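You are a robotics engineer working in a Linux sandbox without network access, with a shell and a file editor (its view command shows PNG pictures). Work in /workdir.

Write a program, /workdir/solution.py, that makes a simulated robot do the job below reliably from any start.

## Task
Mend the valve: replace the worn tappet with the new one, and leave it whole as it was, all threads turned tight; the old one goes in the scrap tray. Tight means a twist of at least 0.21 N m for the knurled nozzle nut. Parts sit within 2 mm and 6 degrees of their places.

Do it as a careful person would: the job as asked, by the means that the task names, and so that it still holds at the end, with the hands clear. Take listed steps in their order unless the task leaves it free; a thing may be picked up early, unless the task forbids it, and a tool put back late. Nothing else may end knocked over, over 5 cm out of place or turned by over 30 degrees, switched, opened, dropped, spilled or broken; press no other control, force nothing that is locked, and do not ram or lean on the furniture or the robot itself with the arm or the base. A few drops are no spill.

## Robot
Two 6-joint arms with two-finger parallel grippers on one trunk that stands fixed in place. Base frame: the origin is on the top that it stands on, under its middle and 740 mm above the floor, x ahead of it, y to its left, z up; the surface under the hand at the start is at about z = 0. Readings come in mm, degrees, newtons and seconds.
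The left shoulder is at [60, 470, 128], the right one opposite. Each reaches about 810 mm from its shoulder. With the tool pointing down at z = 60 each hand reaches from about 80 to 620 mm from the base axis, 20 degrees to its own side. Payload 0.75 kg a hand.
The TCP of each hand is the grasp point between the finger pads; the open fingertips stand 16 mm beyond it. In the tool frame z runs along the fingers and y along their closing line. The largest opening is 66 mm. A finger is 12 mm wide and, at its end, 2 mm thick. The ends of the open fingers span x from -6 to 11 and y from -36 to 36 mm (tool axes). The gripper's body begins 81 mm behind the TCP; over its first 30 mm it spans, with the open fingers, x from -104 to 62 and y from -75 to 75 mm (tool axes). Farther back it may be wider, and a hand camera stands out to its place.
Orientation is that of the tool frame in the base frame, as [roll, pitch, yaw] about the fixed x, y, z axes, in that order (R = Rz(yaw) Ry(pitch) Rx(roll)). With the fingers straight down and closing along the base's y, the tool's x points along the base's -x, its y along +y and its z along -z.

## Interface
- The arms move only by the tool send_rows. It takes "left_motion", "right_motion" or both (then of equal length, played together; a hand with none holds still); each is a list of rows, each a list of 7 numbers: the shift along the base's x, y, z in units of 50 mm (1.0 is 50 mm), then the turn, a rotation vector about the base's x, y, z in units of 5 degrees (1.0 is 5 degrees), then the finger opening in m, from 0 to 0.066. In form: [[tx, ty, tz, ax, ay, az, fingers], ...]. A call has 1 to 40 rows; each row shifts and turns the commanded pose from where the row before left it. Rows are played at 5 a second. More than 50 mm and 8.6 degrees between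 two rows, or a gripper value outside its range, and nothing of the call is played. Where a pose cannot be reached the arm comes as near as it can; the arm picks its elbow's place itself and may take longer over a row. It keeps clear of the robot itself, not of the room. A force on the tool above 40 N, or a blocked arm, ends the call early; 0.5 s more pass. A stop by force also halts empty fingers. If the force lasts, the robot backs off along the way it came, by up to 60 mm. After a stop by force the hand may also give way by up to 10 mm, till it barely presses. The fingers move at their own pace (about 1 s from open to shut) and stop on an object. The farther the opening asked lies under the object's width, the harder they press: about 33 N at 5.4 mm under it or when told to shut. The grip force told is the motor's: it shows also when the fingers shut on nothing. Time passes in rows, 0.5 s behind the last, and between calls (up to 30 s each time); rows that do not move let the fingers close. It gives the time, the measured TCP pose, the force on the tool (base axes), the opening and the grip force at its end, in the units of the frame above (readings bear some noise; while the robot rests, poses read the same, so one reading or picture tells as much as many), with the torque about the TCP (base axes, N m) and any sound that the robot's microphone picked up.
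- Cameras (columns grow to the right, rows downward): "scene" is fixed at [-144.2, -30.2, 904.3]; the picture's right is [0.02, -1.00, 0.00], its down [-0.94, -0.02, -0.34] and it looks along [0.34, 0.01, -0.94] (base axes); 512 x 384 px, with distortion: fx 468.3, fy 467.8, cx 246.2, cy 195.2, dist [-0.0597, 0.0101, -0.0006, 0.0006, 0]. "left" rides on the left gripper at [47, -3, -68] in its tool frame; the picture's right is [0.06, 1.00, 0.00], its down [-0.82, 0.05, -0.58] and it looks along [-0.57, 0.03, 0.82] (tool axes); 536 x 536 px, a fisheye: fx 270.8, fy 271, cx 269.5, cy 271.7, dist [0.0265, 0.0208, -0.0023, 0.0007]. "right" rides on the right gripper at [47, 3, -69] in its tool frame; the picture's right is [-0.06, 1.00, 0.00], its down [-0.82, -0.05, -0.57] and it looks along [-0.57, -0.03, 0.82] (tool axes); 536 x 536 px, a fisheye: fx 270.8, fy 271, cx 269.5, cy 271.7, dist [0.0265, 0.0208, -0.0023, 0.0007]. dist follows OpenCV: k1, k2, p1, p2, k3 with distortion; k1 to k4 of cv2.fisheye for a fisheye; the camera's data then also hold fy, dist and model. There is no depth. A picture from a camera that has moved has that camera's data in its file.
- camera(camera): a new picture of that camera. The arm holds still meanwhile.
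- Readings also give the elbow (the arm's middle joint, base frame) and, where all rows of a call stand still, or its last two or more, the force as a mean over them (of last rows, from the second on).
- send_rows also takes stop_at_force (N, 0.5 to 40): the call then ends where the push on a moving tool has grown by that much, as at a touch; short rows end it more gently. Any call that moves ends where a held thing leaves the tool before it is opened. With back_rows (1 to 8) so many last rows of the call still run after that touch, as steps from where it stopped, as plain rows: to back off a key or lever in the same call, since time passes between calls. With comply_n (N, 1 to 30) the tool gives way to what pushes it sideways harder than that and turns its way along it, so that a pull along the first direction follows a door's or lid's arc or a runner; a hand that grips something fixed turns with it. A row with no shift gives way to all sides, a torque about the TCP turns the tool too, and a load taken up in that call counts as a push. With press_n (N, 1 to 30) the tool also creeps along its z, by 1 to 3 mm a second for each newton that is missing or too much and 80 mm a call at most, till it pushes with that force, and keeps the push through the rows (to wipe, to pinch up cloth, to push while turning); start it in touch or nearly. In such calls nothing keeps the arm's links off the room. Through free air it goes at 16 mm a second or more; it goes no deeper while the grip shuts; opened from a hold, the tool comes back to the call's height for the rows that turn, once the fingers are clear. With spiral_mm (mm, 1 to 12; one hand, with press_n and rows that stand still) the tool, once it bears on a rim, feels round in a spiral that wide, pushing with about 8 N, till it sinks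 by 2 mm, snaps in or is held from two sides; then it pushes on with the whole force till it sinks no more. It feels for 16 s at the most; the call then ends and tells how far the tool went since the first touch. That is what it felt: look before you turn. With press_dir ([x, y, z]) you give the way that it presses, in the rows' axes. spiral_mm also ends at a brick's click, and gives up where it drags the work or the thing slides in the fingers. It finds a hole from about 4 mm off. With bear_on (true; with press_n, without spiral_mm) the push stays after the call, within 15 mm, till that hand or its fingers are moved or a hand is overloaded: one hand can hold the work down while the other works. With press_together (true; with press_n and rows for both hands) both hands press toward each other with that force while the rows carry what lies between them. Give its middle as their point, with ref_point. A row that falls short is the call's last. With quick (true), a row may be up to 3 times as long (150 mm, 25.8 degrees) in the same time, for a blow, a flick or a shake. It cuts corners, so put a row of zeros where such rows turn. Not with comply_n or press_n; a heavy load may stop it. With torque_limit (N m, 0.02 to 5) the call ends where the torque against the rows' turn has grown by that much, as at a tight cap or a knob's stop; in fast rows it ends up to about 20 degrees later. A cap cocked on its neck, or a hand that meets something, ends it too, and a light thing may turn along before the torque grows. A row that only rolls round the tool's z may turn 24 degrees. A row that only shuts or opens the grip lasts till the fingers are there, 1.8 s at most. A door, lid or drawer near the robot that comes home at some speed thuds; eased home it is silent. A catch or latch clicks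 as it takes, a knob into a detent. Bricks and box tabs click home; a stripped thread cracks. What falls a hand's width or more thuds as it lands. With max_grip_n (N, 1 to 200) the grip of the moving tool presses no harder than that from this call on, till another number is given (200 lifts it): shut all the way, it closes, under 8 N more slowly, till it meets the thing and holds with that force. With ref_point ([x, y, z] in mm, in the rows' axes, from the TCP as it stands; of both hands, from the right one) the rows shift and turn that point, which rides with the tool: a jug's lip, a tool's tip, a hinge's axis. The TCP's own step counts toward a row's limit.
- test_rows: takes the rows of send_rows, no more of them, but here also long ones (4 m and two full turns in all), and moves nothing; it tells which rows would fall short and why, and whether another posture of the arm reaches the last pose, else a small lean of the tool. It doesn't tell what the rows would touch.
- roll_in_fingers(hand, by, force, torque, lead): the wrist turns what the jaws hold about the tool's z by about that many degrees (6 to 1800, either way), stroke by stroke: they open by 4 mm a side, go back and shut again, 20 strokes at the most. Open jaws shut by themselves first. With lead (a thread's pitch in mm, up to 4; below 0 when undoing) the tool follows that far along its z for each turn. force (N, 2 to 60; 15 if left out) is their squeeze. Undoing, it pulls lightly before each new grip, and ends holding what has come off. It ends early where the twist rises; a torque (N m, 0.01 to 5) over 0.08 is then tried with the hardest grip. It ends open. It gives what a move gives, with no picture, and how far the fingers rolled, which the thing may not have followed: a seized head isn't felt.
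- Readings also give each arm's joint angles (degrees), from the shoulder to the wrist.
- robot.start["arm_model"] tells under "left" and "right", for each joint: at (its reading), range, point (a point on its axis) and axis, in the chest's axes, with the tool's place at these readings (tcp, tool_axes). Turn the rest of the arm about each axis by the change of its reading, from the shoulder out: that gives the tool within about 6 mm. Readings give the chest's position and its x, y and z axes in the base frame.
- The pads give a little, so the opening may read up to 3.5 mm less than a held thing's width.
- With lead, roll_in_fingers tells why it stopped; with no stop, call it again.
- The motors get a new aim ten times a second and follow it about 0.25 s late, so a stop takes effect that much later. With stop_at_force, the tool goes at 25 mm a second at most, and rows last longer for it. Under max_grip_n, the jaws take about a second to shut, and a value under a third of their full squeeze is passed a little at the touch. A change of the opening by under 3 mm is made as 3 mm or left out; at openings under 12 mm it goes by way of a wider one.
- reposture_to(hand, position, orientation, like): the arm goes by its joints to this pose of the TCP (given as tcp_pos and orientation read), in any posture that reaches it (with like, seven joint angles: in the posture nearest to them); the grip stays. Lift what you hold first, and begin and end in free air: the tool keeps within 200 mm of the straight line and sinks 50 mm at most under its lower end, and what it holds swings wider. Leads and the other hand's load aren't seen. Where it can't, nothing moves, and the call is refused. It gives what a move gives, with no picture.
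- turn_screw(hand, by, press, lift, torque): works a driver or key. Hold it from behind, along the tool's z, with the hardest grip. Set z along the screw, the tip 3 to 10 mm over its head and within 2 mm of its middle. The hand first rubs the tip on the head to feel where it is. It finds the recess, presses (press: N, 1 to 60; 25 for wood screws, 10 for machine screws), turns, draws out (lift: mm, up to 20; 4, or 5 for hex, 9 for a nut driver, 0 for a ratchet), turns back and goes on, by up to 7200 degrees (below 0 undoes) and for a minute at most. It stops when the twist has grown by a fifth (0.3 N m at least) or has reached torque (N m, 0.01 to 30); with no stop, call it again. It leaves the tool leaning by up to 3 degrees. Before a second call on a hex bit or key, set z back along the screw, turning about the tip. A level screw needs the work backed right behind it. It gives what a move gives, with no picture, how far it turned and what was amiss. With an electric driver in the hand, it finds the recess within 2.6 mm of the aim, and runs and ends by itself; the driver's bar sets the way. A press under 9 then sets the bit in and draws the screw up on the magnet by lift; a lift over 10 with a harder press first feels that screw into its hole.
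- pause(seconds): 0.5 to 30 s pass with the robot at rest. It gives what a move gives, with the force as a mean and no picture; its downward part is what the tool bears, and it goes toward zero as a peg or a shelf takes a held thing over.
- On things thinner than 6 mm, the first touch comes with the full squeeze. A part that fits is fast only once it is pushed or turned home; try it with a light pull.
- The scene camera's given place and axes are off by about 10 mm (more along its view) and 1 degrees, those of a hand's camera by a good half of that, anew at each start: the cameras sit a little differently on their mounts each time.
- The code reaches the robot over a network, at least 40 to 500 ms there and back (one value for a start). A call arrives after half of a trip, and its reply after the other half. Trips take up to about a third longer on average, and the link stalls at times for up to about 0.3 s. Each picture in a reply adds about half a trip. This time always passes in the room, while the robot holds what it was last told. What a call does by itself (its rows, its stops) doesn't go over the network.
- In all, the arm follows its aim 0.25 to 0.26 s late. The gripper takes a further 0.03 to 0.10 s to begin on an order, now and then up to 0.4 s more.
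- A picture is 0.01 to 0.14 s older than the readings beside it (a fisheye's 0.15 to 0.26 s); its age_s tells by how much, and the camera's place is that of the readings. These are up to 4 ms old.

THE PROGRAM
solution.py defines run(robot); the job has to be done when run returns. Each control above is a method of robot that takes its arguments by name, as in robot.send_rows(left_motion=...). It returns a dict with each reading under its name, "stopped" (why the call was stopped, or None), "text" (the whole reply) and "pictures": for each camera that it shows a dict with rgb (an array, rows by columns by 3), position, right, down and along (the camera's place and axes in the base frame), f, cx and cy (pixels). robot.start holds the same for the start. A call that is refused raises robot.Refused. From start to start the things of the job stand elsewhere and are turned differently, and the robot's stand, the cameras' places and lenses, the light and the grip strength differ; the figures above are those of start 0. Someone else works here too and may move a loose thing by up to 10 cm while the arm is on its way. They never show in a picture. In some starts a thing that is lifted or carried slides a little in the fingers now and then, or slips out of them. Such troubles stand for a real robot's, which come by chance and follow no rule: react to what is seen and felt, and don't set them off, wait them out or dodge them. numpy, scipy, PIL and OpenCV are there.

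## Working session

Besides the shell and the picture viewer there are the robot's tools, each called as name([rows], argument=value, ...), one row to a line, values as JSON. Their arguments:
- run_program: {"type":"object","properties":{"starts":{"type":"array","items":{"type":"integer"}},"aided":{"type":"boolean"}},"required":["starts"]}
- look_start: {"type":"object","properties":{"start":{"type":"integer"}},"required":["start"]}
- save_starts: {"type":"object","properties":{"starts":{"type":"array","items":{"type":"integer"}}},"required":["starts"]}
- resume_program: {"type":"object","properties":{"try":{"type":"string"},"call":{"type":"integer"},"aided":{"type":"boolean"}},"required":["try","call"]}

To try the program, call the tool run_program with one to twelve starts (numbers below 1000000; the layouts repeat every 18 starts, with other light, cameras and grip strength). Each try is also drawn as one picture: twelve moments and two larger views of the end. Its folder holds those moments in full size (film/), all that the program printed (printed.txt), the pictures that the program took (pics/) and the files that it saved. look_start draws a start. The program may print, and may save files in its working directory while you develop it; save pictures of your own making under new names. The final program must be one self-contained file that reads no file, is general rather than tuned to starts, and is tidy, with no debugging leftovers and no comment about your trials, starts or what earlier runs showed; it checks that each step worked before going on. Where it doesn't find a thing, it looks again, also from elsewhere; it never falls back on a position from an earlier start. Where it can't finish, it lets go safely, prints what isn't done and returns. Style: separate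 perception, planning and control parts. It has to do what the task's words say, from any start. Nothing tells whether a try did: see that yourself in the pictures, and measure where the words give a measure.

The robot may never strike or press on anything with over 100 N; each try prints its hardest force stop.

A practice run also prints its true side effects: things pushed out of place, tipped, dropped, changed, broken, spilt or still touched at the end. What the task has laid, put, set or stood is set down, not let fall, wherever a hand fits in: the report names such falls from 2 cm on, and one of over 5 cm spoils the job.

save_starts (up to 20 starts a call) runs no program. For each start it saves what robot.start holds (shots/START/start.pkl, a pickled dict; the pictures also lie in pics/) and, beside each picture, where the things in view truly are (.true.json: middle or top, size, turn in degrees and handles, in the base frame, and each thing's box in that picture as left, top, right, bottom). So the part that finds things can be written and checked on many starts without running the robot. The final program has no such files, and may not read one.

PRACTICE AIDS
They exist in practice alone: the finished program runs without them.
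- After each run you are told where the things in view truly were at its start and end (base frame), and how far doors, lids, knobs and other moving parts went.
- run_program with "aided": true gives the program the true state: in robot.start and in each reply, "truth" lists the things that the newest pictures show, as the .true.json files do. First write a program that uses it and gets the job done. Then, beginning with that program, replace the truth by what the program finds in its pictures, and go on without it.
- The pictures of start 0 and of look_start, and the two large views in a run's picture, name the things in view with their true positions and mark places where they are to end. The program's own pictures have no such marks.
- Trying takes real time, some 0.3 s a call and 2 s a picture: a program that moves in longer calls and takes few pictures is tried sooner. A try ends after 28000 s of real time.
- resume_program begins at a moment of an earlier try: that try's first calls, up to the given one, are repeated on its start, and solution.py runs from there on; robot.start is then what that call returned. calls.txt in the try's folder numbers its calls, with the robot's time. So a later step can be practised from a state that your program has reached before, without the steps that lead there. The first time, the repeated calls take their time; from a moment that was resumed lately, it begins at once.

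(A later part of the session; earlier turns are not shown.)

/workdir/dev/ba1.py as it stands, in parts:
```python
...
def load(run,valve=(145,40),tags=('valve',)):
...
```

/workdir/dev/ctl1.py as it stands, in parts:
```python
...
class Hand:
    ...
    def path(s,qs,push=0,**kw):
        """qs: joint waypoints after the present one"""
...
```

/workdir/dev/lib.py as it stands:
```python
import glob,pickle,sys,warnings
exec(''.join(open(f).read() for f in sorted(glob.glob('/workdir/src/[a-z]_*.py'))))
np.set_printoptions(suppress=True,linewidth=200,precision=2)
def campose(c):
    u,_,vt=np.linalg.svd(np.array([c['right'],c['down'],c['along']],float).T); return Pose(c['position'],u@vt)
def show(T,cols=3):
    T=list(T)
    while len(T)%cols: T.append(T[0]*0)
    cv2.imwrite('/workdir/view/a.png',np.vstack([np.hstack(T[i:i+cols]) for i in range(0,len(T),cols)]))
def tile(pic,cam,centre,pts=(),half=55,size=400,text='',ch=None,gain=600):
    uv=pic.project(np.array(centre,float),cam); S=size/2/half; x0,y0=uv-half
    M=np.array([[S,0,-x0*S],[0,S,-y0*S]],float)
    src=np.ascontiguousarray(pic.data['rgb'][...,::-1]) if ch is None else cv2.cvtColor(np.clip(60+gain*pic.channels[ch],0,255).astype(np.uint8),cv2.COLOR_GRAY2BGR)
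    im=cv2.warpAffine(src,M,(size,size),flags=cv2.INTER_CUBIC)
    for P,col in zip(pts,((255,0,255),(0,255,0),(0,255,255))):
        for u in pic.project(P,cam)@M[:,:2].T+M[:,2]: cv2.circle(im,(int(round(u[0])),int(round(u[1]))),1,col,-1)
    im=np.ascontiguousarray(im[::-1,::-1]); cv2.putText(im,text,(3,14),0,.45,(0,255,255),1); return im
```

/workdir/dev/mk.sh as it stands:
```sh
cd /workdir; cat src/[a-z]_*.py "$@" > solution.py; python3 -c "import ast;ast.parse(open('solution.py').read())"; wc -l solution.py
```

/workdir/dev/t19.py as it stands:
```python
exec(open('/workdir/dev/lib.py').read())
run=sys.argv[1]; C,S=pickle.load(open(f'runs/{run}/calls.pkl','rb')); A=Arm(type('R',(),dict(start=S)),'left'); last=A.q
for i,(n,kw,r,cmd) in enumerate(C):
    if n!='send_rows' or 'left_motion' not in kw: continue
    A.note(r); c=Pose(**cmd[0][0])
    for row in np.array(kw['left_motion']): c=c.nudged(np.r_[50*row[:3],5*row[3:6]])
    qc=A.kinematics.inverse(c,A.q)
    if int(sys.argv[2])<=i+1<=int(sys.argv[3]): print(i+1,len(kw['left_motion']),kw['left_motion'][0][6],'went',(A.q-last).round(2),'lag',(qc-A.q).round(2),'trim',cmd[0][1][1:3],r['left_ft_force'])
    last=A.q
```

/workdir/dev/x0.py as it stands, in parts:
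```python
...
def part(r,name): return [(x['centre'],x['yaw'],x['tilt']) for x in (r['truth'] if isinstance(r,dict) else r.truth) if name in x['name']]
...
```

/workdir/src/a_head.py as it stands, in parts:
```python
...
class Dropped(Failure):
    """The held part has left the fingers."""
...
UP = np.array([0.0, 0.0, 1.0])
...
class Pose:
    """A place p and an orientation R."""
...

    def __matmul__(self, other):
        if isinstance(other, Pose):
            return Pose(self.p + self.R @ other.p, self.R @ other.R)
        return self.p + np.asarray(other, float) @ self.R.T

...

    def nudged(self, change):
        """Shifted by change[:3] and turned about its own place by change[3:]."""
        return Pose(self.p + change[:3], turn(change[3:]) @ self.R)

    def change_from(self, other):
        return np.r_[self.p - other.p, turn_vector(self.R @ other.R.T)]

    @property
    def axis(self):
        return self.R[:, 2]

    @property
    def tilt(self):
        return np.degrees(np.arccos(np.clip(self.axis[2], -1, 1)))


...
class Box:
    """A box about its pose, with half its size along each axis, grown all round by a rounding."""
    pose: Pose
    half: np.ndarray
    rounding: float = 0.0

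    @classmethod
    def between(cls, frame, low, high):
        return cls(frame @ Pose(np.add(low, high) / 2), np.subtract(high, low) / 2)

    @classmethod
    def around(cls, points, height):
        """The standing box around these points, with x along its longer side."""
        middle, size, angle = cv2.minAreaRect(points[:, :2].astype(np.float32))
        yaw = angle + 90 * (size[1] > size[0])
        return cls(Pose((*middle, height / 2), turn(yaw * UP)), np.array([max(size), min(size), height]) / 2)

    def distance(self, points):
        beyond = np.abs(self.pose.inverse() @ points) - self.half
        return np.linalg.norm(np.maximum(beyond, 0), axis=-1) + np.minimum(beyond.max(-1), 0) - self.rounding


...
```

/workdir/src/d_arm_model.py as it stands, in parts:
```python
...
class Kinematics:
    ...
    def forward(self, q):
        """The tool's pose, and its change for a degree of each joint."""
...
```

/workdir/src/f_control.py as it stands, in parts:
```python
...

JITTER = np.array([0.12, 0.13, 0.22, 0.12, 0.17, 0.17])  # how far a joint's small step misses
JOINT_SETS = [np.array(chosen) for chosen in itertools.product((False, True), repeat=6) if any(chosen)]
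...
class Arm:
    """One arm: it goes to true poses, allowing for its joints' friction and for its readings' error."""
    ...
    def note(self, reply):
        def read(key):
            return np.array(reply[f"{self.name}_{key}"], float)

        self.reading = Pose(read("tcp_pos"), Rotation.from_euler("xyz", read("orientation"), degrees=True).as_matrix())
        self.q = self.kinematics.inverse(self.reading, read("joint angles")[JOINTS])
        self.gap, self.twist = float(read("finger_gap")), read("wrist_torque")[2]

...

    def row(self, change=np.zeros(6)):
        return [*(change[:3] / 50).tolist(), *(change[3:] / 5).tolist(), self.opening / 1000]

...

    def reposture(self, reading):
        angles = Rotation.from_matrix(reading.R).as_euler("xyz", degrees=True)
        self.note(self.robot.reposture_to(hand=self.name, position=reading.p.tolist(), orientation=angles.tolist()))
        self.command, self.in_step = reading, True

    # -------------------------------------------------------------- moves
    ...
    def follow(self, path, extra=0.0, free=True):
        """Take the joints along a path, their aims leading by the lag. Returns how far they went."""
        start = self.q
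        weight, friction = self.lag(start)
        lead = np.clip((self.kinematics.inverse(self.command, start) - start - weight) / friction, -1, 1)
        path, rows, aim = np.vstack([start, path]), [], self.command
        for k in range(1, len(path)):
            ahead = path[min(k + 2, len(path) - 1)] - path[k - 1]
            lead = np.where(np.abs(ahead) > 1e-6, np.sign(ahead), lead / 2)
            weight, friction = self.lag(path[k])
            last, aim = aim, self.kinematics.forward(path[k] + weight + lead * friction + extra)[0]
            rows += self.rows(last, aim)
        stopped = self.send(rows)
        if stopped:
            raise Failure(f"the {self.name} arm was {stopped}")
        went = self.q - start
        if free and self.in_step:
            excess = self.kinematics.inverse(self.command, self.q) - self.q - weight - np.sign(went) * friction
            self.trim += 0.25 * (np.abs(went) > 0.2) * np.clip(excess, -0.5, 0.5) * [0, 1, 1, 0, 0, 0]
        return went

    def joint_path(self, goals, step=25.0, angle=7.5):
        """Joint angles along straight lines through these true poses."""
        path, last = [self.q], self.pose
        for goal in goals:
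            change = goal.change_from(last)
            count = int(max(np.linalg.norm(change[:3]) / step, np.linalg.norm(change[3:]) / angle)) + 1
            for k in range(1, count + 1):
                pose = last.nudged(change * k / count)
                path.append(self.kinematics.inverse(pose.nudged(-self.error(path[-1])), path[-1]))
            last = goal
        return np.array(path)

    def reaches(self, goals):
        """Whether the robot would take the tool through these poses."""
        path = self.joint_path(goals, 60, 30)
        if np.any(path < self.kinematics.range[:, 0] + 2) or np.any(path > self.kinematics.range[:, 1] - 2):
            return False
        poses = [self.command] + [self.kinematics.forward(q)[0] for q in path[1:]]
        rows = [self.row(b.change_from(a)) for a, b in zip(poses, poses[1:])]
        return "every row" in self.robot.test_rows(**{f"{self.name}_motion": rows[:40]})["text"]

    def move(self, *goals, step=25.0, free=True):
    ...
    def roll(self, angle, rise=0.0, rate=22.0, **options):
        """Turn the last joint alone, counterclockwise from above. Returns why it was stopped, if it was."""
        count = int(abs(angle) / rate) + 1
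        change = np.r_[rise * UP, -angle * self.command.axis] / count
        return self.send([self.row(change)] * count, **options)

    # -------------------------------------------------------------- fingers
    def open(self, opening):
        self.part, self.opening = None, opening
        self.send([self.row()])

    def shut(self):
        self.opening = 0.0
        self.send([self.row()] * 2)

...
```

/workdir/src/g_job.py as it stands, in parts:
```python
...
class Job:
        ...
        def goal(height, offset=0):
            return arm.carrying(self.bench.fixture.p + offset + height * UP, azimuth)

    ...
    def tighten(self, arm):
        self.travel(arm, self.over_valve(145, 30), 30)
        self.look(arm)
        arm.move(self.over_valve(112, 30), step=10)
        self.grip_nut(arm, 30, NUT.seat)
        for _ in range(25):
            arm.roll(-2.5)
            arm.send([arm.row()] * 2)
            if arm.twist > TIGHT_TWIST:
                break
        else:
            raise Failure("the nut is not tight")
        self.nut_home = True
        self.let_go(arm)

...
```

```bash
cd /workdir && ls runs | tail -8 && ls runs/024_start* | head -30 && python3 dev/t19.py $(ls runs | grep 024 | head -1) 20 90 | cut -c1-200
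```

```text
021_start2
021_start24
021_start4
021_start7
022_start6
023_start0
024_start0
024_start3
runs/024_start0:
calls.pkl
calls.txt
film
film.png
log.txt
looks.pkl
pics
printed.txt
solution.py

runs/024_start3:
calls.pkl
calls.txt
film
film.png
log.txt
looks.pkl
pics
printed.txt
solution.py
20 23 0.043 went [  -0.09    0.91    1.5     0.08   -1.96 -165.17] lag [ 0.   -0.35 -0.11 -0.04 -0.04 -0.07] trim [0.04 0.12] [-0.5, 0.6, 1.4]
22 3 0.043 went [ 0.1   1.24  3.3   0.03 -4.42  0.22] lag [ 0.21 -0.44  0.26  0.01 -0.59  0.19] trim [-0.02  0.09] [0.4, -0.1, 2.9]
23 1 0.043 went [ 0.04  0.07  0.17 -0.01 -0.14 -0.05] lag [ 0.18 -0.51  0.09  0.03 -0.45  0.16] trim [-0.08  0.16] [0.6, -1.1, 2.5]
24 1 0.043 went [-0.02  0.28  0.02  0.41 -0.24  0.17] lag [ 0.11 -0.14 -0.18 -0.04 -0.13  0.38] trim [-0.08  0.16] [-0.2, -0.9, 3.2]
25 2 0.0 went [-0.06  0.1   0.09 -0.01 -0.09  0.04] lag [ 0.17 -0.24 -0.27 -0.03 -0.05  0.34] trim [-0.06  0.16] [-0.1, 3.5, 4.1]
26 14 0.0 went [  0.    -0.04  -0.01   0.04  -0.12 164.68] lag [ 0.17 -0.27 -0.27 -0.04  0.08  0.65] trim [-0.06  0.16] [0.4, 2.9, 4.4]
27 1 0.043 went [ 0.02  0.12 -0.02 -0.04  0.02  0.53] lag [ 0.15 -0.39 -0.25 -0.    0.05  0.12] trim [-0.06  0.16] [-0.3, 1.8, 0.2]
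28 8 0.043 went [   0.03    0.19   -0.12    0.07    0.29 -165.39] lag [ 0.12 -0.54 -0.2  -0.1  -0.12 -0.07] trim [-0.06  0.16] [-0.2, 4.3, -0.2]
29 1 0.043 went [ 0.02 -0.32  0.14 -0.16 -0.23  0.18] lag [ 0.04 -1.74 -0.41 -0.3   0.17  0.2 ] trim [-0.06  0.16] [1.0, -6.6, -0.7]
30 2 0.0 went [ 0.03 -0.04  0.02 -0.1   0.   -0.04] lag [ 0.01 -1.71 -0.43 -0.2   0.17  0.24] trim [-0.05  0.16] [1.2, -8.6, -0.5]
31 14 0.0 went [  0.08  -0.17   0.08  -0.07  -0.31 164.6 ] lag [-0.07 -1.62 -0.54 -0.1   0.48  0.63] trim [-0.05  0.16] [0.3, -4.7, -3.0]
32 1 0.043 went [-0.01 -0.03 -0.01 -0.12  0.35  0.51] lag [-0.06 -1.59 -0.52  0.02  0.14  0.13] trim [-0.05  0.16] [0.9, -1.6, -1.8]
33 8 0.043 went [  -0.07   -0.     -0.08    0.12   -0.13 -164.88] lag [ 0.01 -1.54 -0.51 -0.13  0.38 -0.17] trim [-0.05  0.16] [0.0, -5.9, -0.6]
34 2 0.0 went [ 0.09 -0.    0.05 -0.09 -0.16 -0.08] lag [-0.07 -1.54 -0.56 -0.04  0.54 -0.09] trim [-0.05  0.16] [-0.2, -4.5, -1.0]
35 14 0.0 went [ -0.08  -0.08  -0.01   0.15   0.25 164.34] lag [ 0.01 -1.53 -0.56 -0.16  0.3   0.56] trim [-0.05  0.16] [1.0, -0.4, -0.4]
36 1 0.043 went [ 0.02 -0.01  0.05 -0.18  0.15  0.67] lag [-0.01 -1.51 -0.61  0.02  0.15 -0.1 ] trim [-0.05  0.16] [0.5, 1.0, -1.5]
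37 8 0.043 went [   0.04   -0.     -0.07   -0.07   -0.36 -164.8 ] lag [-0.05 -1.47 -0.6   0.06  0.62 -0.57] trim [-0.05  0.16] [0.2, -2.4, -0.8]
38 1 0.043 went [ 0.01 -0.04  0.07  0.   -0.03 -0.09] lag [-0.03 -1.18 -0.55  0.03  0.52 -0.34] trim [-0.05  0.16] [0.9, -5.9, 1.1]
39 1 0.043 went [-0.01  0.03  0.13 -0.02  0.04 -0.  ] lag [-0.01 -1.11 -0.58  0.04  0.5  -0.1 ] trim [-0.05  0.16] [-0.3, -0.7, -1.7]
40 2 0.0 went [ 0.02 -0.01  0.01  0.1   0.01 -0.01] lag [-0.03 -1.11 -0.59 -0.07  0.49 -0.09] trim [-0.05  0.16] [0.3, -4.8, 2.2]
41 14 0.0 went [  0.08  -0.11   0.06  -0.01  -0.29 164.18] lag [-0.11 -1.07 -0.67 -0.03  0.79  0.73] trim [-0.05  0.16] [0.3, -2.5, 0.8]
42 1 0.043 went [-0.04  0.02 -0.02  0.05  0.16  0.64] lag [-0.07 -1.09 -0.65 -0.08  0.63  0.09] trim [-0.05  0.16] [-0.4, -3.2, -0.1]
43 8 0.043 went [  -0.01    0.03    0.04   -0.13    0.01 -164.85] lag [-0.06 -1.08 -0.75  0.03  0.74 -0.15] trim [-0.05  0.16] [0.0, -3.1, -0.4]
44 2 0.0 went [-0.02  0.01 -0.01  0.09  0.11 -0.16] lag [-0.04 -1.09 -0.73 -0.07  0.63  0.01] trim [-0.05  0.16] [-0.3, 1.7, 0.1]
45 14 0.0 went [  0.1   -0.03  -0.12  -0.07  -0.32 164.41] lag [-0.14 -1.13 -0.64  0.03  0.95  0.58] trim [-0.05  0.16] [0.7, -4.4, 0.5]
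46 1 0.043 went [-0.03  0.05 -0.08 -0.    0.59  0.34] lag [-0.11 -1.18 -0.56  0.03  0.36  0.24] trim [-0.05  0.16] [-0.5, 1.0, 0.1]
47 8 0.043 went [  -0.04    0.04    0.09    0.08   -0.32 -164.62] lag [-0.07 -1.18 -0.71 -0.07  0.79  0.09] trim [-0.05  0.16] [0.5, -3.0, 0.8]
48 1 0.043 went [-0.12 -0.05  0.14  0.07 -0.62 -0.61] lag [ 0.08 -1.88 -0.68 -0.48  0.72  0.23] trim [-0.05  0.16] [0.5, -7.7, -1.0]
49 1 0.043 went [ 0.02 -0.27  0.22 -0.09 -0.06  0.05] lag [ 0.02 -1.82 -0.74 -0.02  0.83  0.32] trim [-0.05  0.16] [2.4, -8.2, 0.8]
50 1 0.043 went [-0.02 -0.    0.06  0.1  -0.05 -0.05] lag [ 0.03 -1.38 -0.67 -0.11  0.67  0.15] trim [-0.07  0.04] [0.8, -1.7, -1.4]
51 1 0.043 went [ 0.01  0.01 -0.04 -0.1   0.01  0.04] lag [ 0.01 -1.92 -0.53  0.05  0.7   0.04] trim [-0.07  0.04] [1.2, -9.0, -0.1]
52 2 0.0 went [ 0.03 -0.07  0.11  0.12 -0.12 -0.  ] lag [-0.02 -1.85 -0.65 -0.07  0.82  0.04] trim [-0.07  0.04] [0.8, -7.8, -0.1]
53 14 0.0 went [  0.13  -0.24   0.24  -0.28   0.07 164.58] lag [-0.15 -1.68 -0.91  0.25  0.76  0.44] trim [-0.07  0.04] [0.3, -1.3, -1.9]
54 1 0.043 went [-0.01 -0.03 -0.12  0.12  0.41  0.03] lag [-0.14 -1.65 -0.79  0.13  0.34  0.41] trim [-0.07  0.04] [0.5, -2.4, -1.8]
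55 8 0.043 went [  -0.08    0.02   -0.16    0.15   -0.17 -163.88] lag [-0.06 -1.63 -0.7  -0.05  0.62  0.1 ] trim [-0.07  0.04] [1.3, -7.8, -1.0]
56 2 0.0 went [-0.   -0.02  0.06  0.01 -0.14 -0.1 ] lag [-0.06 -1.6  -0.76 -0.06  0.76  0.19] trim [-0.07  0.04] [0.3, -9.1, 0.2]
57 14 0.0 went [  0.11  -0.11   0.07  -0.24  -0.19 164.56] lag [-0.17 -1.56 -0.85  0.2   0.95  0.62] trim [-0.07  0.04] [0.9, -3.5, -0.3]
58 1 0.043 went [-0.05 -0.02  0.08  0.05  0.08  0.23] lag [-0.12 -1.55 -0.92  0.15  0.87  0.39] trim [-0.07  0.04] [0.8, -2.0, -1.6]
59 8 0.043 went [  -0.11   -0.01    0.03    0.2    -0.11 -164.53] lag [-0.01 -1.5  -1.02 -0.07  1.1  -0.1 ] trim [-0.07  0.04] [0.7, -6.0, 0.2]
60 2 0.0 went [ 0.01 -0.04  0.05  0.02 -0.11 -0.19] lag [-0.02 -1.46 -1.06 -0.09  1.21  0.09] trim [-0.07  0.04] [1.4, -3.5, 0.3]
61 14 0.0 went [  0.12  -0.09   0.04  -0.27   0.1  164.46] lag [-0.13 -1.44 -1.13  0.2   1.11  0.61] trim [-0.07  0.04] [0.3, -4.0, 0.4]
62 1 0.043 went [-0.05  0.01 -0.11  0.1   0.15  0.11] lag [-0.08 -1.45 -1.01  0.11  0.96  0.5 ] trim [-0.07  0.04] [0.2, -2.4, -0.4]
63 8 0.043 went [  -0.05   -0.04    0.06    0.14    0.1  -164.27] lag [-0.04 -1.37 -1.13 -0.06  0.98 -0.16] trim [-0.07  0.04] [1.2, -2.2, 0.2]
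64 2 0.0 went [-0.05  0.05 -0.08  0.11  0.11 -0.69] lag [ 0.01 -1.42 -1.05 -0.17  0.87  0.53] trim [-0.07  0.04] [0.4, 0.3, 0.4]
65 14 0.0 went [  0.17  -0.05  -0.04  -0.28  -0.31 165.15] lag [-0.16 -1.44 -1.03  0.14  1.19  0.37] trim [-0.07  0.04] [0.4, -5.8, 1.0]
66 1 0.043 went [ 0.   -0.   -0.02 -0.02  0.35  0.19] lag [-0.16 -1.44 -1.01  0.16  0.83  0.19] trim [-0.07  0.04] [-1.0, -1.1, -0.8]
67 8 0.043 went [  -0.1    -0.02    0.12    0.19   -0.01 -164.83] lag [-0.06 -1.38 -1.19 -0.06  0.96 -0.2 ] trim [-0.07  0.04] [-0.1, 1.2, -1.4]
68 1 0.043 went [-0.01 -0.01 -0.01 -0.14 -1.08 -1.41] lag [-0.02 -1.18 -0.67 -0.27  0.64  0.31] trim [-0.07  0.04] [0.4, -1.5, 1.3]
69 1 0.043 went [ 0.01 -0.03  0.37 -0.13 -0.33  0.37] lag [-0.02 -1.06 -0.94  0.02  1.4   0.23] trim [-0.07  0.04] [-0.3, -4.7, 1.1]
70 1 0.043 went [-0.01 -0.01  0.02  0.09  0.09 -0.04] lag [-0.   -1.95 -0.8  -0.08  0.91  0.14] trim [-0.07 -0.09] [1.8, -6.4, -0.2]
71 1 0.043 went [-0.01 -0.11  0.29 -0.11 -0.19  0.03] lag [ 0.01 -1.96 -0.99  0.07  1.18  0.04] trim [-0.07 -0.09] [1.3, -8.2, -0.4]
72 2 0.0 went [ 0.06 -0.11  0.1   0.2   0.04  0.09] lag [-0.05 -1.85 -1.09 -0.14  1.13 -0.05] trim [-0.07 -0.21] [0.2, -2.3, -0.2]
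73 14 0.0 went [  0.04  -0.15   0.09  -0.25   0.18 164.98] lag [-0.09 -1.77 -1.2   0.14  0.96 -0.05] trim [-0.07 -0.21] [0.3, -2.9, 0.2]
74 1 0.0 went [ 0.04 -0.23  0.35 -0.08 -0.47 -0.  ] lag [-0.09 -2.1  -1.28  0.15  0.57 -0.42] trim [-0.07 -0.21] [0.8, -5.6, 0.6]
75 1 0.0 went [-0.   -0.01 -0.    0.01  0.   -0.21] lag [-0.04 -2.41 -0.93  0.06  0.1  -0.32] trim [-0.07 -0.21] [0.3, -3.5, -0.5]
76 1 0.043 went [-0.   -0.18  0.08  0.   -0.68 -0.26] lag [-0.04 -2.23 -1.01  0.06  0.77 -0.07] trim [-0.07 -0.21] [1.4, -5.4, -1.4]
77 8 0.043 went [   0.     -0.27    0.03    0.17   -0.34 -164.  ] lag [-0.04 -1.92 -1.1  -0.13  1.23  0.07] trim [-0.07 -0.21] [1.2, -6.6, -0.8]
78 1 0.043 went [-0.06  1.99 -1.68 -0.03  2.7  -0.01] lag [ 0.04 -0.53 -1.78 -0.33  1.42  0.5 ] trim [-0.07 -0.21] [-0.8, 6.8, -0.3]
79 1 0.043 went [-0.02 -0.42 -0.09 -0.08 -0.52 -0.27] lag [ 0.05 -2.08 -0.97 -0.03  1.06 -0.17] trim [-0.14 -0.34] [1.4, -8.8, 0.7]
80 1 0.043 went [-0.01 -0.08  0.1   0.   -0.03 -0.11] lag [ 0.03 -2.01 -1.02 -0.02  1.29  0.02] trim [-0.2  -0.34] [0.6, -9.5, 0.1]
81 1 0.043 went [ 0.05 -0.04  0.03 -0.    0.    0.05] lag [-0.03 -2.04 -0.97 -0.01  1.24 -0.04] trim [-0.2  -0.34] [1.3, -8.6, -0.2]
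82 2 0.0 went [-0.05 -0.08  0.1   0.19  0.19 -0.22] lag [ 0.02 -1.97 -1.07 -0.2   1.06  0.19] trim [-0.2  -0.34] [1.4, -6.4, -0.7]
83 14 0.0 went [  0.04  -0.36   0.49  -0.21   0.02 164.77] lag [-0.02 -1.68 -1.59  0.04  1.05  0.41] trim [-0.2  -0.34] [-0.2, 1.4, -0.2]
84 1 0.0 went [-0.01 -0.08  0.12  0.05 -0.15 -0.42] lag [ 0.   -2.39 -1.17 -0.03  0.25 -0.01] trim [-0.2  -0.34] [0.4, -1.9, 0.2]
85 1 0.0 went [ 0.02 -0.32  0.47 -0.03 -0.62 -0.24] lag [-0.02 -2.24 -1.49  0.01  0.72  0.23] trim [-0.2  -0.34] [0.6, -3.9, -0.4]
86 1 0.043 went [ 0.02 -0.11 -0.03 -0.05 -0.53  0.07] lag [-0.04 -2.13 -1.46  0.06  1.24  0.16] trim [-0.2  -0.34] [0.6, -4.8, -1.9]
```

```bash
cd /workdir && cat > dev/t20.py <<'E'
exec(open('/workdir/dev/lib.py').read())
run=sys.argv[1]; C,S=pickle.load(open(f'runs/{run}/calls.pkl','rb')); A=Arm(type('R',(),dict(start=S)),'left'); last=A.q
for i,(n,kw,r,cmd) in enumerate(C):
    if n!='send_rows' or 'left_motion' not in kw: continue
    A.note(r); c=Pose(**cmd[0][0])
    for row in np.array(kw['left_motion']): c=c.nudged(np.r_[50*row[:3],5*row[3:6]])
    if int(sys.argv[2])<=i+1<=int(sys.argv[3]) and len(kw['left_motion'])>5: print(i+1,len(kw['left_motion']),np.round(kw['left_motion'][0],4),'cmd-read',c.change_from(A.reading).round(2),A.reading.p)
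E
python3 dev/t20.py 024_start0 20 90 | cut -c1-200; sed -n 24,30p runs/024_start0/calls.txt | cut -c1-300; python3 - <<'E'
import pickle
C,S=pickle.load(open('/workdir/runs/024_start0/calls.pkl','rb'))
print(C[30][2]['text'])
E
```

```text
20 23 [-0.01  0.   -0.02  0.09  0.01 -1.5   0.04] cmd-read [ 0.23 -0.57  3.32 -0.49 -0.13 -0.08] [146.8  35.2 135. ]
26 14 [ 0.    0.    0.   -0.11  0.01  2.35  0.  ] cmd-read [-0.95 -1.42  3.48 -0.48 -0.12  0.47] [144.8  34.8 104.2]
28 8 [ 0.    0.    0.    0.2  -0.02 -4.13  0.04] cmd-read [-0.35 -1.72  5.18 -0.82 -0.24 -0.23] [144.2  35.1 102.5]
31 14 [ 0.    0.    0.   -0.14  0.07  2.35  0.  ] cmd-read [ 1.12 -1.19 15.25 -1.66 -0.37  0.7 ] [144.5  34.3 105.4]
33 8 [ 0.    0.    0.    0.24 -0.13 -4.12  0.04] cmd-read [ 0.62 -1.49 14.55 -1.62 -0.41 -0.19] [145.   34.6 106.1]
35 14 [ 0.    0.    0.   -0.14  0.07  2.35  0.  ] cmd-read [ 0.82 -1.99 14.74 -1.77 -0.45  0.53] [144.8  35.1 106.6]
37 8 [ 0.    0.    0.    0.24 -0.13 -4.12  0.04] cmd-read [ 0.42 -1.09 14.44 -1.41 -0.21 -0.47] [145.2  34.2 106.9]
41 14 [ 0.    0.    0.   -0.14  0.05  2.35  0.  ] cmd-read [ 1.12 -0.6  11.64 -0.96 -0.18  0.87] [144.2  34.4 106.6]
43 8 [ 0.    0.    0.    0.24 -0.1  -4.12  0.04] cmd-read [ 0.62 -1.3  12.14 -1.07 -0.17 -0.04] [144.7  35.1 106.1]
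45 14 [ 0.    0.    0.   -0.14  0.05  2.35  0.  ] cmd-read [ 1.02  0.1  11.92 -0.84 -0.11  0.78] [144.3  33.7 107. ]
47 8 [ 0.    0.    0.    0.24 -0.09 -4.11  0.04] cmd-read [ 1.02 -0.9  12.72 -1.08 -0.27  0.18] [144.3  34.7 106.2]
53 14 [ 0.    0.    0.   -0.14  0.11  2.35  0.  ] cmd-read [ 0.73 -2.02 17.56 -1.87 -0.07  0.7 ] [144.5  35.6 107.4]
55 8 [ 0.    0.    0.    0.24 -0.19 -4.09  0.04] cmd-read [ 0.93 -1.42 16.16 -1.68 -0.34  0.17] [144.3  35.  108.8]
57 14 [ 0.    0.    0.   -0.14  0.11  2.35  0.  ] cmd-read [ 0.83 -0.92 16.35 -1.5  -0.05  0.89] [144.4  34.5 109.3]
59 8 [ 0.    0.    0.    0.24 -0.19 -4.11  0.04] cmd-read [ 0.63 -1.32 16.75 -1.38 -0.33 -0.06] [144.6  34.9 108.9]
61 14 [ 0.    0.    0.   -0.14  0.11  2.35  0.  ] cmd-read [ 0.73 -1.72 16.83 -1.5  -0.05  0.86] [144.5  35.3 109.5]
63 8 [ 0.    0.    0.    0.24 -0.19 -4.11  0.04] cmd-read [ 0.93 -2.22 16.33 -1.48 -0.33 -0.09] [144.3  35.8 110. ]
65 14 [ 0.    0.    0.   -0.14  0.11  2.35  0.  ] cmd-read [ 1.03 -0.92 16.32 -1.31 -0.09  0.63] [144.2  34.5 110.7]
67 8 [ 0.    0.    0.    0.24 -0.19 -4.12  0.04] cmd-read [ 1.13 -2.52 16.72 -1.57 -0.34 -0.1 ] [144.1  36.1 110.3]
73 14 [ 0.    0.    0.   -0.15  0.15  2.35  0.  ] cmd-read [ 0.76 -2.69 19.82 -2.01 -0.22  0.13] [144.6  35.9 109.3]
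77 8 [ 0.    0.    0.    0.29 -0.38 -4.07  0.04] cmd-read [ 1.04 -1.07 20.49 -1.75 -0.44  0.14] [144.3  32.6 112.6]
83 14 [ 0.    0.    0.   -0.16  0.14  2.35  0.  ] cmd-read [ 0.76 -4.18 21.14 -2.22 -0.33  0.49] [144.9  36.2 109.7]
24 40.2 s send_rows
25 41.5 s send_rows
26 45.0 s send_rows
27 46.2 s send_rows
28 48.5 s send_rows
29 49.5 s send_rows
30 50.8 s send_rows
t: 54.3
left_tcp_pos: [144.5, 34.3, 105.4]
left_orientation: [-177.1, 0.5, -102.7]
left_ft_force: [0.3, -4.7, -3.0]
left_wrist_torque: [0.02, 0.06, -0.09]
left_finger_gap: 31.3
left_finger_force: 32.8
left_joint angles: [80.3, 19.1, 0.0, 87.8, -3.0, 72.5, 158.5]
left_elbow: [85.8, 317.9, 391.9]
right_tcp_pos: [199.7, -301.2, 261.0]
right_orientation: [179.8, 0.1, 179.8]
right_ft_force: [1.0, 0.8, 0.2]
right_wrist_torque: [-0.06, 0.04, -0.02]
right_finger_gap: 66.0
right_finger_force: 0.1
right_joint angles: [50.4, -26.2, 0.0, 109.1, 0.0, 97.0, 50.5]
right_elbow: [8.9, -531.2, 423.0]
left joints allow a turn about the tool's z of: [330.0, -10.0]
chest position: [0.1, -0.1, 127.9]
chest axes: [[1.0, 0.0, 0.0], [0.0, 1.0, 0.0], [0.0, 0.0, 1.0]]
```

```bash
cd /workdir && cat > solution.py <<'E'
import numpy as np
def run(robot):
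    f=open('log.txt','w')
    def go(name,rows,n=1):
        for _ in range(n): r=robot.send_rows(left_motion=rows)
        print(name,r['left_tcp_pos'],r['left_orientation'],r['t'],file=f,flush=True)
    r=robot.reposture_to(hand='left',position=[200,150,250],orientation=[180,0,180])
    go('down',[[0,0,-.5,0,0,0,.066]]*3)
    go('up 25',[[0,0,.1,0,0,0,.066]]*5)
    go('tiny 0.001 x 200 = 10',[[0,0,.001,0,0,0,.066]]*40,5)
    go('tiny 0.004 x 40 = 8',[[0,0,.004,0,0,0,.066]]*40)
    go('tiny 0.006 x 40 = 12',[[0,0,.006,0,0,0,.066]]*40)
    go('tiny 0.014 x 20 = 14',[[0,0,.014,0,0,0,.066]]*20)
    for tz,rate in ((.001,2.35),(.004,2.35),(.014,2.35),(.004,1.5)):
        n=int(round(.2/tz/20)) or 1
        go(f'roll {rate} tz {tz} = {n*20*tz*50}',[[0,0,tz,0,0,-rate,.066]]*10+[[0,0,tz,0,0,rate,.066]]*10,n)
E
```

```text
(no output)
```

run_program(starts=[0], aided=true)

```text
start 0: the program ran to its end; ended at 141 s after 26 calls; force stops 0; side effects: none; picture: runs/025_start0/film.png
truly, at the start (base frame, mm): new tappet middle [193.0, 190.0, 24.0], turned 178.0 degrees; brass nozzle cap middle [145.0, 40.0, 109.0], turned -90.0 degrees; knurled nozzle nut middle [145.0, 40.0, 98.0], turned -90.0 degrees; scrap tray top [135.0, -210.0, 4.0], turned -90.0 degrees; leaflet middle [368.0, -22.0, 133.0], turned -87.0 degrees; tappet block middle [135.0, 240.0, 17.0], turned -90.0 degrees; scrap tray middle [135.0, -210.0, 11.0], turned -90.0 degrees; seal kit carton middle [395.0, 500.0, 43.0], turned -94.0 degrees
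truly, at the end (base frame, mm): new tappet middle [193.0, 190.0, 24.0], turned 178.0 degrees; brass nozzle cap middle [145.0, 40.0, 109.0], turned -90.0 degrees; knurled nozzle nut middle [145.0, 40.0, 98.0], turned -90.0 degrees; scrap tray top [135.0, -210.0, 4.0], turned -90.0 degrees; leaflet middle [368.0, -22.0, 133.0], turned -87.0 degrees; tappet block middle [135.0, 240.0, 17.0], turned -90.0 degrees; scrap tray middle [135.0, -210.0, 11.0], turned -90.0 degrees
```

```bash
cd /workdir && cat runs/025_start0/log.txt
```

```text
down [200.3, 150.7, 173.6] [179.5, -0.4, 179.9] 2.5
up 25 [199.7, 152.3, 188.7] [178.3, -0.9, 179.9] 4.2
tiny 0.001 x 200 = 10 [199.4, 151.1, 210.7] [178.7, -0.7, 179.8] 48.0
tiny 0.004 x 40 = 8 [199.4, 151.1, 218.2] [178.6, -0.7, 179.8] 56.8
tiny 0.006 x 40 = 12 [199.3, 151.0, 231.4] [178.7, -0.7, 179.8] 65.5
tiny 0.014 x 20 = 14 [199.5, 151.0, 245.3] [178.8, -0.6, 179.8] 70.2
roll 2.35 tz 0.001 = 10.0 [199.8, 151.2, 267.4] [178.9, -0.3, 179.6] 117.6
roll 2.35 tz 0.004 = 8.0 [199.9, 151.2, 275.0] [178.9, -0.3, 179.6] 127.0
roll 2.35 tz 0.014 = 14.000000000000002 [199.8, 151.2, 289.4] [179.2, -0.2, 179.9] 131.8
roll 1.5 tz 0.004 = 8.0 [199.7, 150.7, 298.6] [179.1, -0.3, 179.7] 141.2
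```

```bash
cd /workdir && cat > solution.py <<'E'
import numpy as np
def run(robot):
    f=open('log.txt','w')
    def go(name,rows,n=1):
        for _ in range(n): r=robot.send_rows(left_motion=rows)
        print(name,r['left_tcp_pos'],r['left_orientation'],r['t'],file=f,flush=True)
    r=robot.reposture_to(hand='left',position=[200,150,250],orientation=[180,0,180])
    go('z 3',[[0,0,0,0,0,-.6,.066]])
    for a,n in ((.04,3),(.06,3),(.014,10),(.004,20),(.14,1),(.26,1)):
        go(f'z {a} = {a*40*n}',[[0,0,0,0,0,-a/5,.066]]*40,n)
    go('y 3',[[0,0,0,0,-.6,0,.066]])
    for a,n in ((.04,3),(.06,3),(.14,1)):
        go(f'y {a} = {a*40*n}',[[0,0,0,0,-a/5,0,.066]]*40,n)
    go('up 25',[[0,0,.1,0,0,0,.066]]*5)
    for a,n in ((.04,5),(.14,3),(.16,3),(1.04,1)):
        go(f'up {a} = {a*40*n}',[[0,0,a/50,0,0,0,.066]]*40,n)
E
```

```text
(no output)
```

run_program(starts=[0], aided=true)

```text
start 0: the program ran to its end; ended at 503 s after 61 calls; force stops 0; side effects: none; picture: runs/026_start0/film.png
truly, at the start (base frame, mm): new tappet middle [193.0, 190.0, 24.0], turned 178.0 degrees; brass nozzle cap middle [145.0, 40.0, 109.0], turned -90.0 degrees; knurled nozzle nut middle [145.0, 40.0, 98.0], turned -90.0 degrees; scrap tray top [135.0, -210.0, 4.0], turned -90.0 degrees; leaflet middle [368.0, -22.0, 133.0], turned -87.0 degrees; tappet block middle [135.0, 240.0, 17.0], turned -90.0 degrees; scrap tray middle [135.0, -210.0, 11.0], turned -90.0 degrees; seal kit carton middle [395.0, 500.0, 43.0], turned -94.0 degrees
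truly, at the end (base frame, mm): new tappet middle [193.0, 190.0, 24.0], turned 178.0 degrees; brass nozzle cap middle [145.0, 40.0, 109.0], turned -90.0 degrees; knurled nozzle nut middle [145.0, 40.0, 98.0], turned -90.0 degrees; scrap tray top [135.0, -210.0, 4.0], turned -90.0 degrees; leaflet middle [368.0, -22.0, 133.0], turned -87.0 degrees; tappet block middle [135.0, 240.0, 17.0], turned -90.0 degrees; scrap tray middle [135.0, -210.0, 11.0], turned -90.0 degrees
```

```bash
cd /workdir && cat runs/026_start0/log.txt
```

```text
z 3 [201.2, 148.2, 241.4] [178.8, -0.7, 177.4] 2.3
z 0.04 = 4.800000000000001 [200.5, 149.2, 242.7] [179.1, -0.7, 172.3] 28.5
z 0.06 = 7.199999999999999 [200.4, 149.6, 243.9] [179.2, -0.7, 165.3] 54.7
z 0.014 = 5.6000000000000005 [200.3, 149.8, 244.7] [179.4, -0.5, 161.4] 142.1
z 0.004 = 3.2 [200.0, 150.5, 244.3] [179.4, -0.4, 161.3] 316.9
z 0.14 = 5.6000000000000005 [199.1, 150.4, 244.6] [179.5, -0.7, 155.4] 325.7
z 0.26 = 10.4 [199.9, 150.1, 244.5] [179.5, -0.7, 145.4] 334.4
y 3 [201.1, 148.1, 243.1] [177.9, 1.1, 144.8] 335.4
y 0.04 = 4.800000000000001 [201.2, 148.6, 241.9] [174.8, 5.1, 144.6] 361.5
y 0.06 = 7.199999999999999 [200.6, 148.5, 242.7] [170.5, 11.1, 143.8] 387.7
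y 0.14 = 5.6000000000000005 [199.8, 148.6, 241.7] [167.2, 15.5, 143.2] 396.5
up 25 [199.7, 149.9, 264.4] [166.9, 15.4, 142.8] 398.2
up 0.04 = 8.0 [199.7, 149.6, 268.4] [167.3, 15.8, 142.9] 442.0
up 0.14 = 16.8 [199.5, 150.5, 280.0] [167.3, 15.8, 142.9] 468.2
up 0.16 = 19.200000000000003 [199.2, 150.9, 304.6] [167.4, 15.8, 142.9] 494.4
up 1.04 = 41.6 [199.2, 150.2, 345.5] [167.5, 15.9, 142.9] 503.1
```

```bash
cd /workdir && python3 - <<'E'
import re
s=open('src/f_control.py').read()
old=s[s.index("    def row(self, change=np.zeros(6)):"):s.index("    def reposture(self, reading):")]
new='''    def rows(self, aims):
        """The rows that lead the command through these aims, in the robot's own steps, and where they leave it."""
        rows, command = [], self.command
        for aim in aims:
            change = np.round(aim.change_from(command) / ROW_GRAIN) * ROW_GRAIN
            rows.append([*(change / ROW_UNITS).tolist(), self.opening / 1000])
            command = command.nudged(change)
        return {f"{self.name}_motion": rows}, command

    def send(self, aims, **options):
        """Play a row for each aim. Returns why they were stopped, if they were."""
        stopped = None
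        while aims and not stopped:
            rows, self.command = self.rows(aims[:40])
            reply = self.robot.send_rows(**rows, **options)
            self.note(reply)
            stopped, aims = reply["stopped"], aims[40:]
        if stopped:
            self.command, self.in_step = self.reading, False
        if self.part and self.gap < 1.2 * self.part.radius - 2:
            part, self.part = self.part, None
            raise Dropped(f"the {part.name} has left the fingers")
        return stopped

    def wait(self, rows=1):
        self.send([self.command] * rows)

'''
s=s.replace(old,new)
s=s.replace('''        angles = Rotation.from_matrix(reading.R).as_euler("xyz", degrees=True)
        self.note(self.robot.reposture_to(hand=self.name, position=reading.p.tolist(), orientation=angles.tolist()))
        self.command, self.in_step = reading, True
''','''        """Go to a pose by the joints, which also makes the command known."""
        place, angles = reading.p.round(1), Rotation.from_matrix(reading.R).as_euler("xyz", degrees=True).round(1)
        self.note(self.robot.reposture_to(hand=self.name, position=place.tolist(), orientation=angles.tolist()))
        self.command, self.in_step = Pose.of_reading(place, angles), True
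''')
s=s.replace('''Pose(read("tcp_pos"), Rotation.from_euler("xyz", read("orientation"), degrees=True).as_matrix())''','''Pose.of_reading(read("tcp_pos"), read("orientation"))''')
s=s.replace('''        path, rows, aim = np.vstack([start, path]), [], self.command
''','''        path, aims = np.vstack([start, path]), [self.command]
''')
s=s.replace('''            last, aim = aim, self.kinematics.forward(path[k] + weight + lead * friction + extra)[0]
            rows += self.rows(last, aim)
        stopped = self.send(rows)
''','''            aims += aims[-1].steps_to(self.kinematics.forward(path[k] + weight + lead * friction + extra)[0], 45, 8)
        stopped = self.send(aims[1:])
''')
s=s.replace('''            change = goal.change_from(last)
            count = int(max(np.linalg.norm(change[:3]) / step, np.linalg.norm(change[3:]) / angle)) + 1
            for k in range(1, count + 1):
                pose = last.nudged(change * k / count)
''','''            for pose in last.steps_to(goal, step, angle):
''')
s=s.replace('''        poses = [self.command] + [self.kinematics.forward(q)[0] for q in path[1:]]
        rows = [self.row(b.change_from(a)) for a, b in zip(poses, poses[1:])]
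        return "every row" in self.robot.test_rows(**{f"{self.name}_motion": rows[:40]})["text"]
''','''        rows, _ = self.rows([self.kinematics.forward(q)[0] for q in path[1:41]])
        return "every row" in self.robot.test_rows(**rows)["text"]
''')
s=s.replace('''        count = int(abs(angle) / rate) + 1
        change = np.r_[rise * UP, -angle * self.command.axis] / count
        return self.send([self.row(change)] * count, **options)
''','''        change, start = np.r_[rise * UP, -angle * self.command.axis], self.command
        shares = np.linspace(0, 1, int(abs(angle) / rate) + 2)[1:]
        return self.send([start.nudged(share * change) for share in shares], **options)
''')
s=s.replace("self.send([self.row()])","self.wait()").replace("self.send([self.row()] * 2)","self.wait(2)")
s=s.replace('''JITTER =''','''ROW_UNITS, ROW_GRAIN = np.repeat([50.0, 5.0], 3), np.repeat([0.1, 0.01], 3)
JITTER =''',1)
open('src/f_control.py','w').write(s)
s=open('src/a_head.py').read()
s=s.replace('''    def __matmul__(self, other):''','''    @classmethod
    def of_reading(cls, place, angles):
        return cls(place, Rotation.from_euler("xyz", angles, degrees=True).as_matrix())

    def __matmul__(self, other):''')
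s=s.replace('''    @property
    def axis(self):''','''    def steps_to(self, goal, shift, angle):
        """Poses along the straight way to the goal, at most this shift and this angle apart."""
        change = goal.change_from(self)
        count = int(max(np.linalg.norm(change[:3]) / shift, np.linalg.norm(change[3:]) / angle)) + 1
        return [self.nudged(change * k / count) for k in range(1, count + 1)]

    @property
    def axis(self):''')
open('src/a_head.py','w').write(s)
s=open('src/g_job.py').read()
s=s.replace("arm.send([arm.row()] * 2)","arm.wait(2)")
open('src/g_job.py','w').write(s)
E
sh dev/mk.sh dev/harness.py
```

```text
1552 solution.py
```

run_program(starts=[0], aided=true)

```text
start 0: the program ran to its end; ended at 291 s after 209 calls; force stops 0; side effects: none; picture: runs/027_start0/film.png
truly, at the start (base frame, mm): new tappet middle [193.0, 190.0, 24.0], turned 178.0 degrees; brass nozzle cap middle [145.0, 40.0, 109.0], turned -90.0 degrees; knurled nozzle nut middle [145.0, 40.0, 98.0], turned -90.0 degrees; scrap tray top [135.0, -210.0, 4.0], turned -90.0 degrees; leaflet middle [368.0, -22.0, 133.0], turned -87.0 degrees; tappet block middle [135.0, 240.0, 17.0], turned -90.0 degrees; scrap tray middle [135.0, -210.0, 11.0], turned -90.0 degrees; seal kit carton middle [395.0, 500.0, 43.0], turned -94.0 degrees
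truly, at the end (base frame, mm): new tappet middle [145.0, 40.0, 90.0], turned 148.0 degrees; brass nozzle cap middle [228.0, -56.0, 15.0], turned 179.0 degrees; knurled nozzle nut middle [60.0, 135.0, 14.0], turned 31.0 degrees; worn tappet middle [138.0, -217.0, 11.0], turned -79.0 degrees; scrap tray top [135.0, -210.0, 4.0], turned -90.0 degrees; leaflet middle [368.0, -22.0, 133.0], turned -87.0 degrees; tappet block middle [135.0, 240.0, 17.0], turned -90.0 degrees; scrap tray middle [135.0, -210.0, 11.0], turned -90.0 degrees
Not done: no hand can get at the cap.
```

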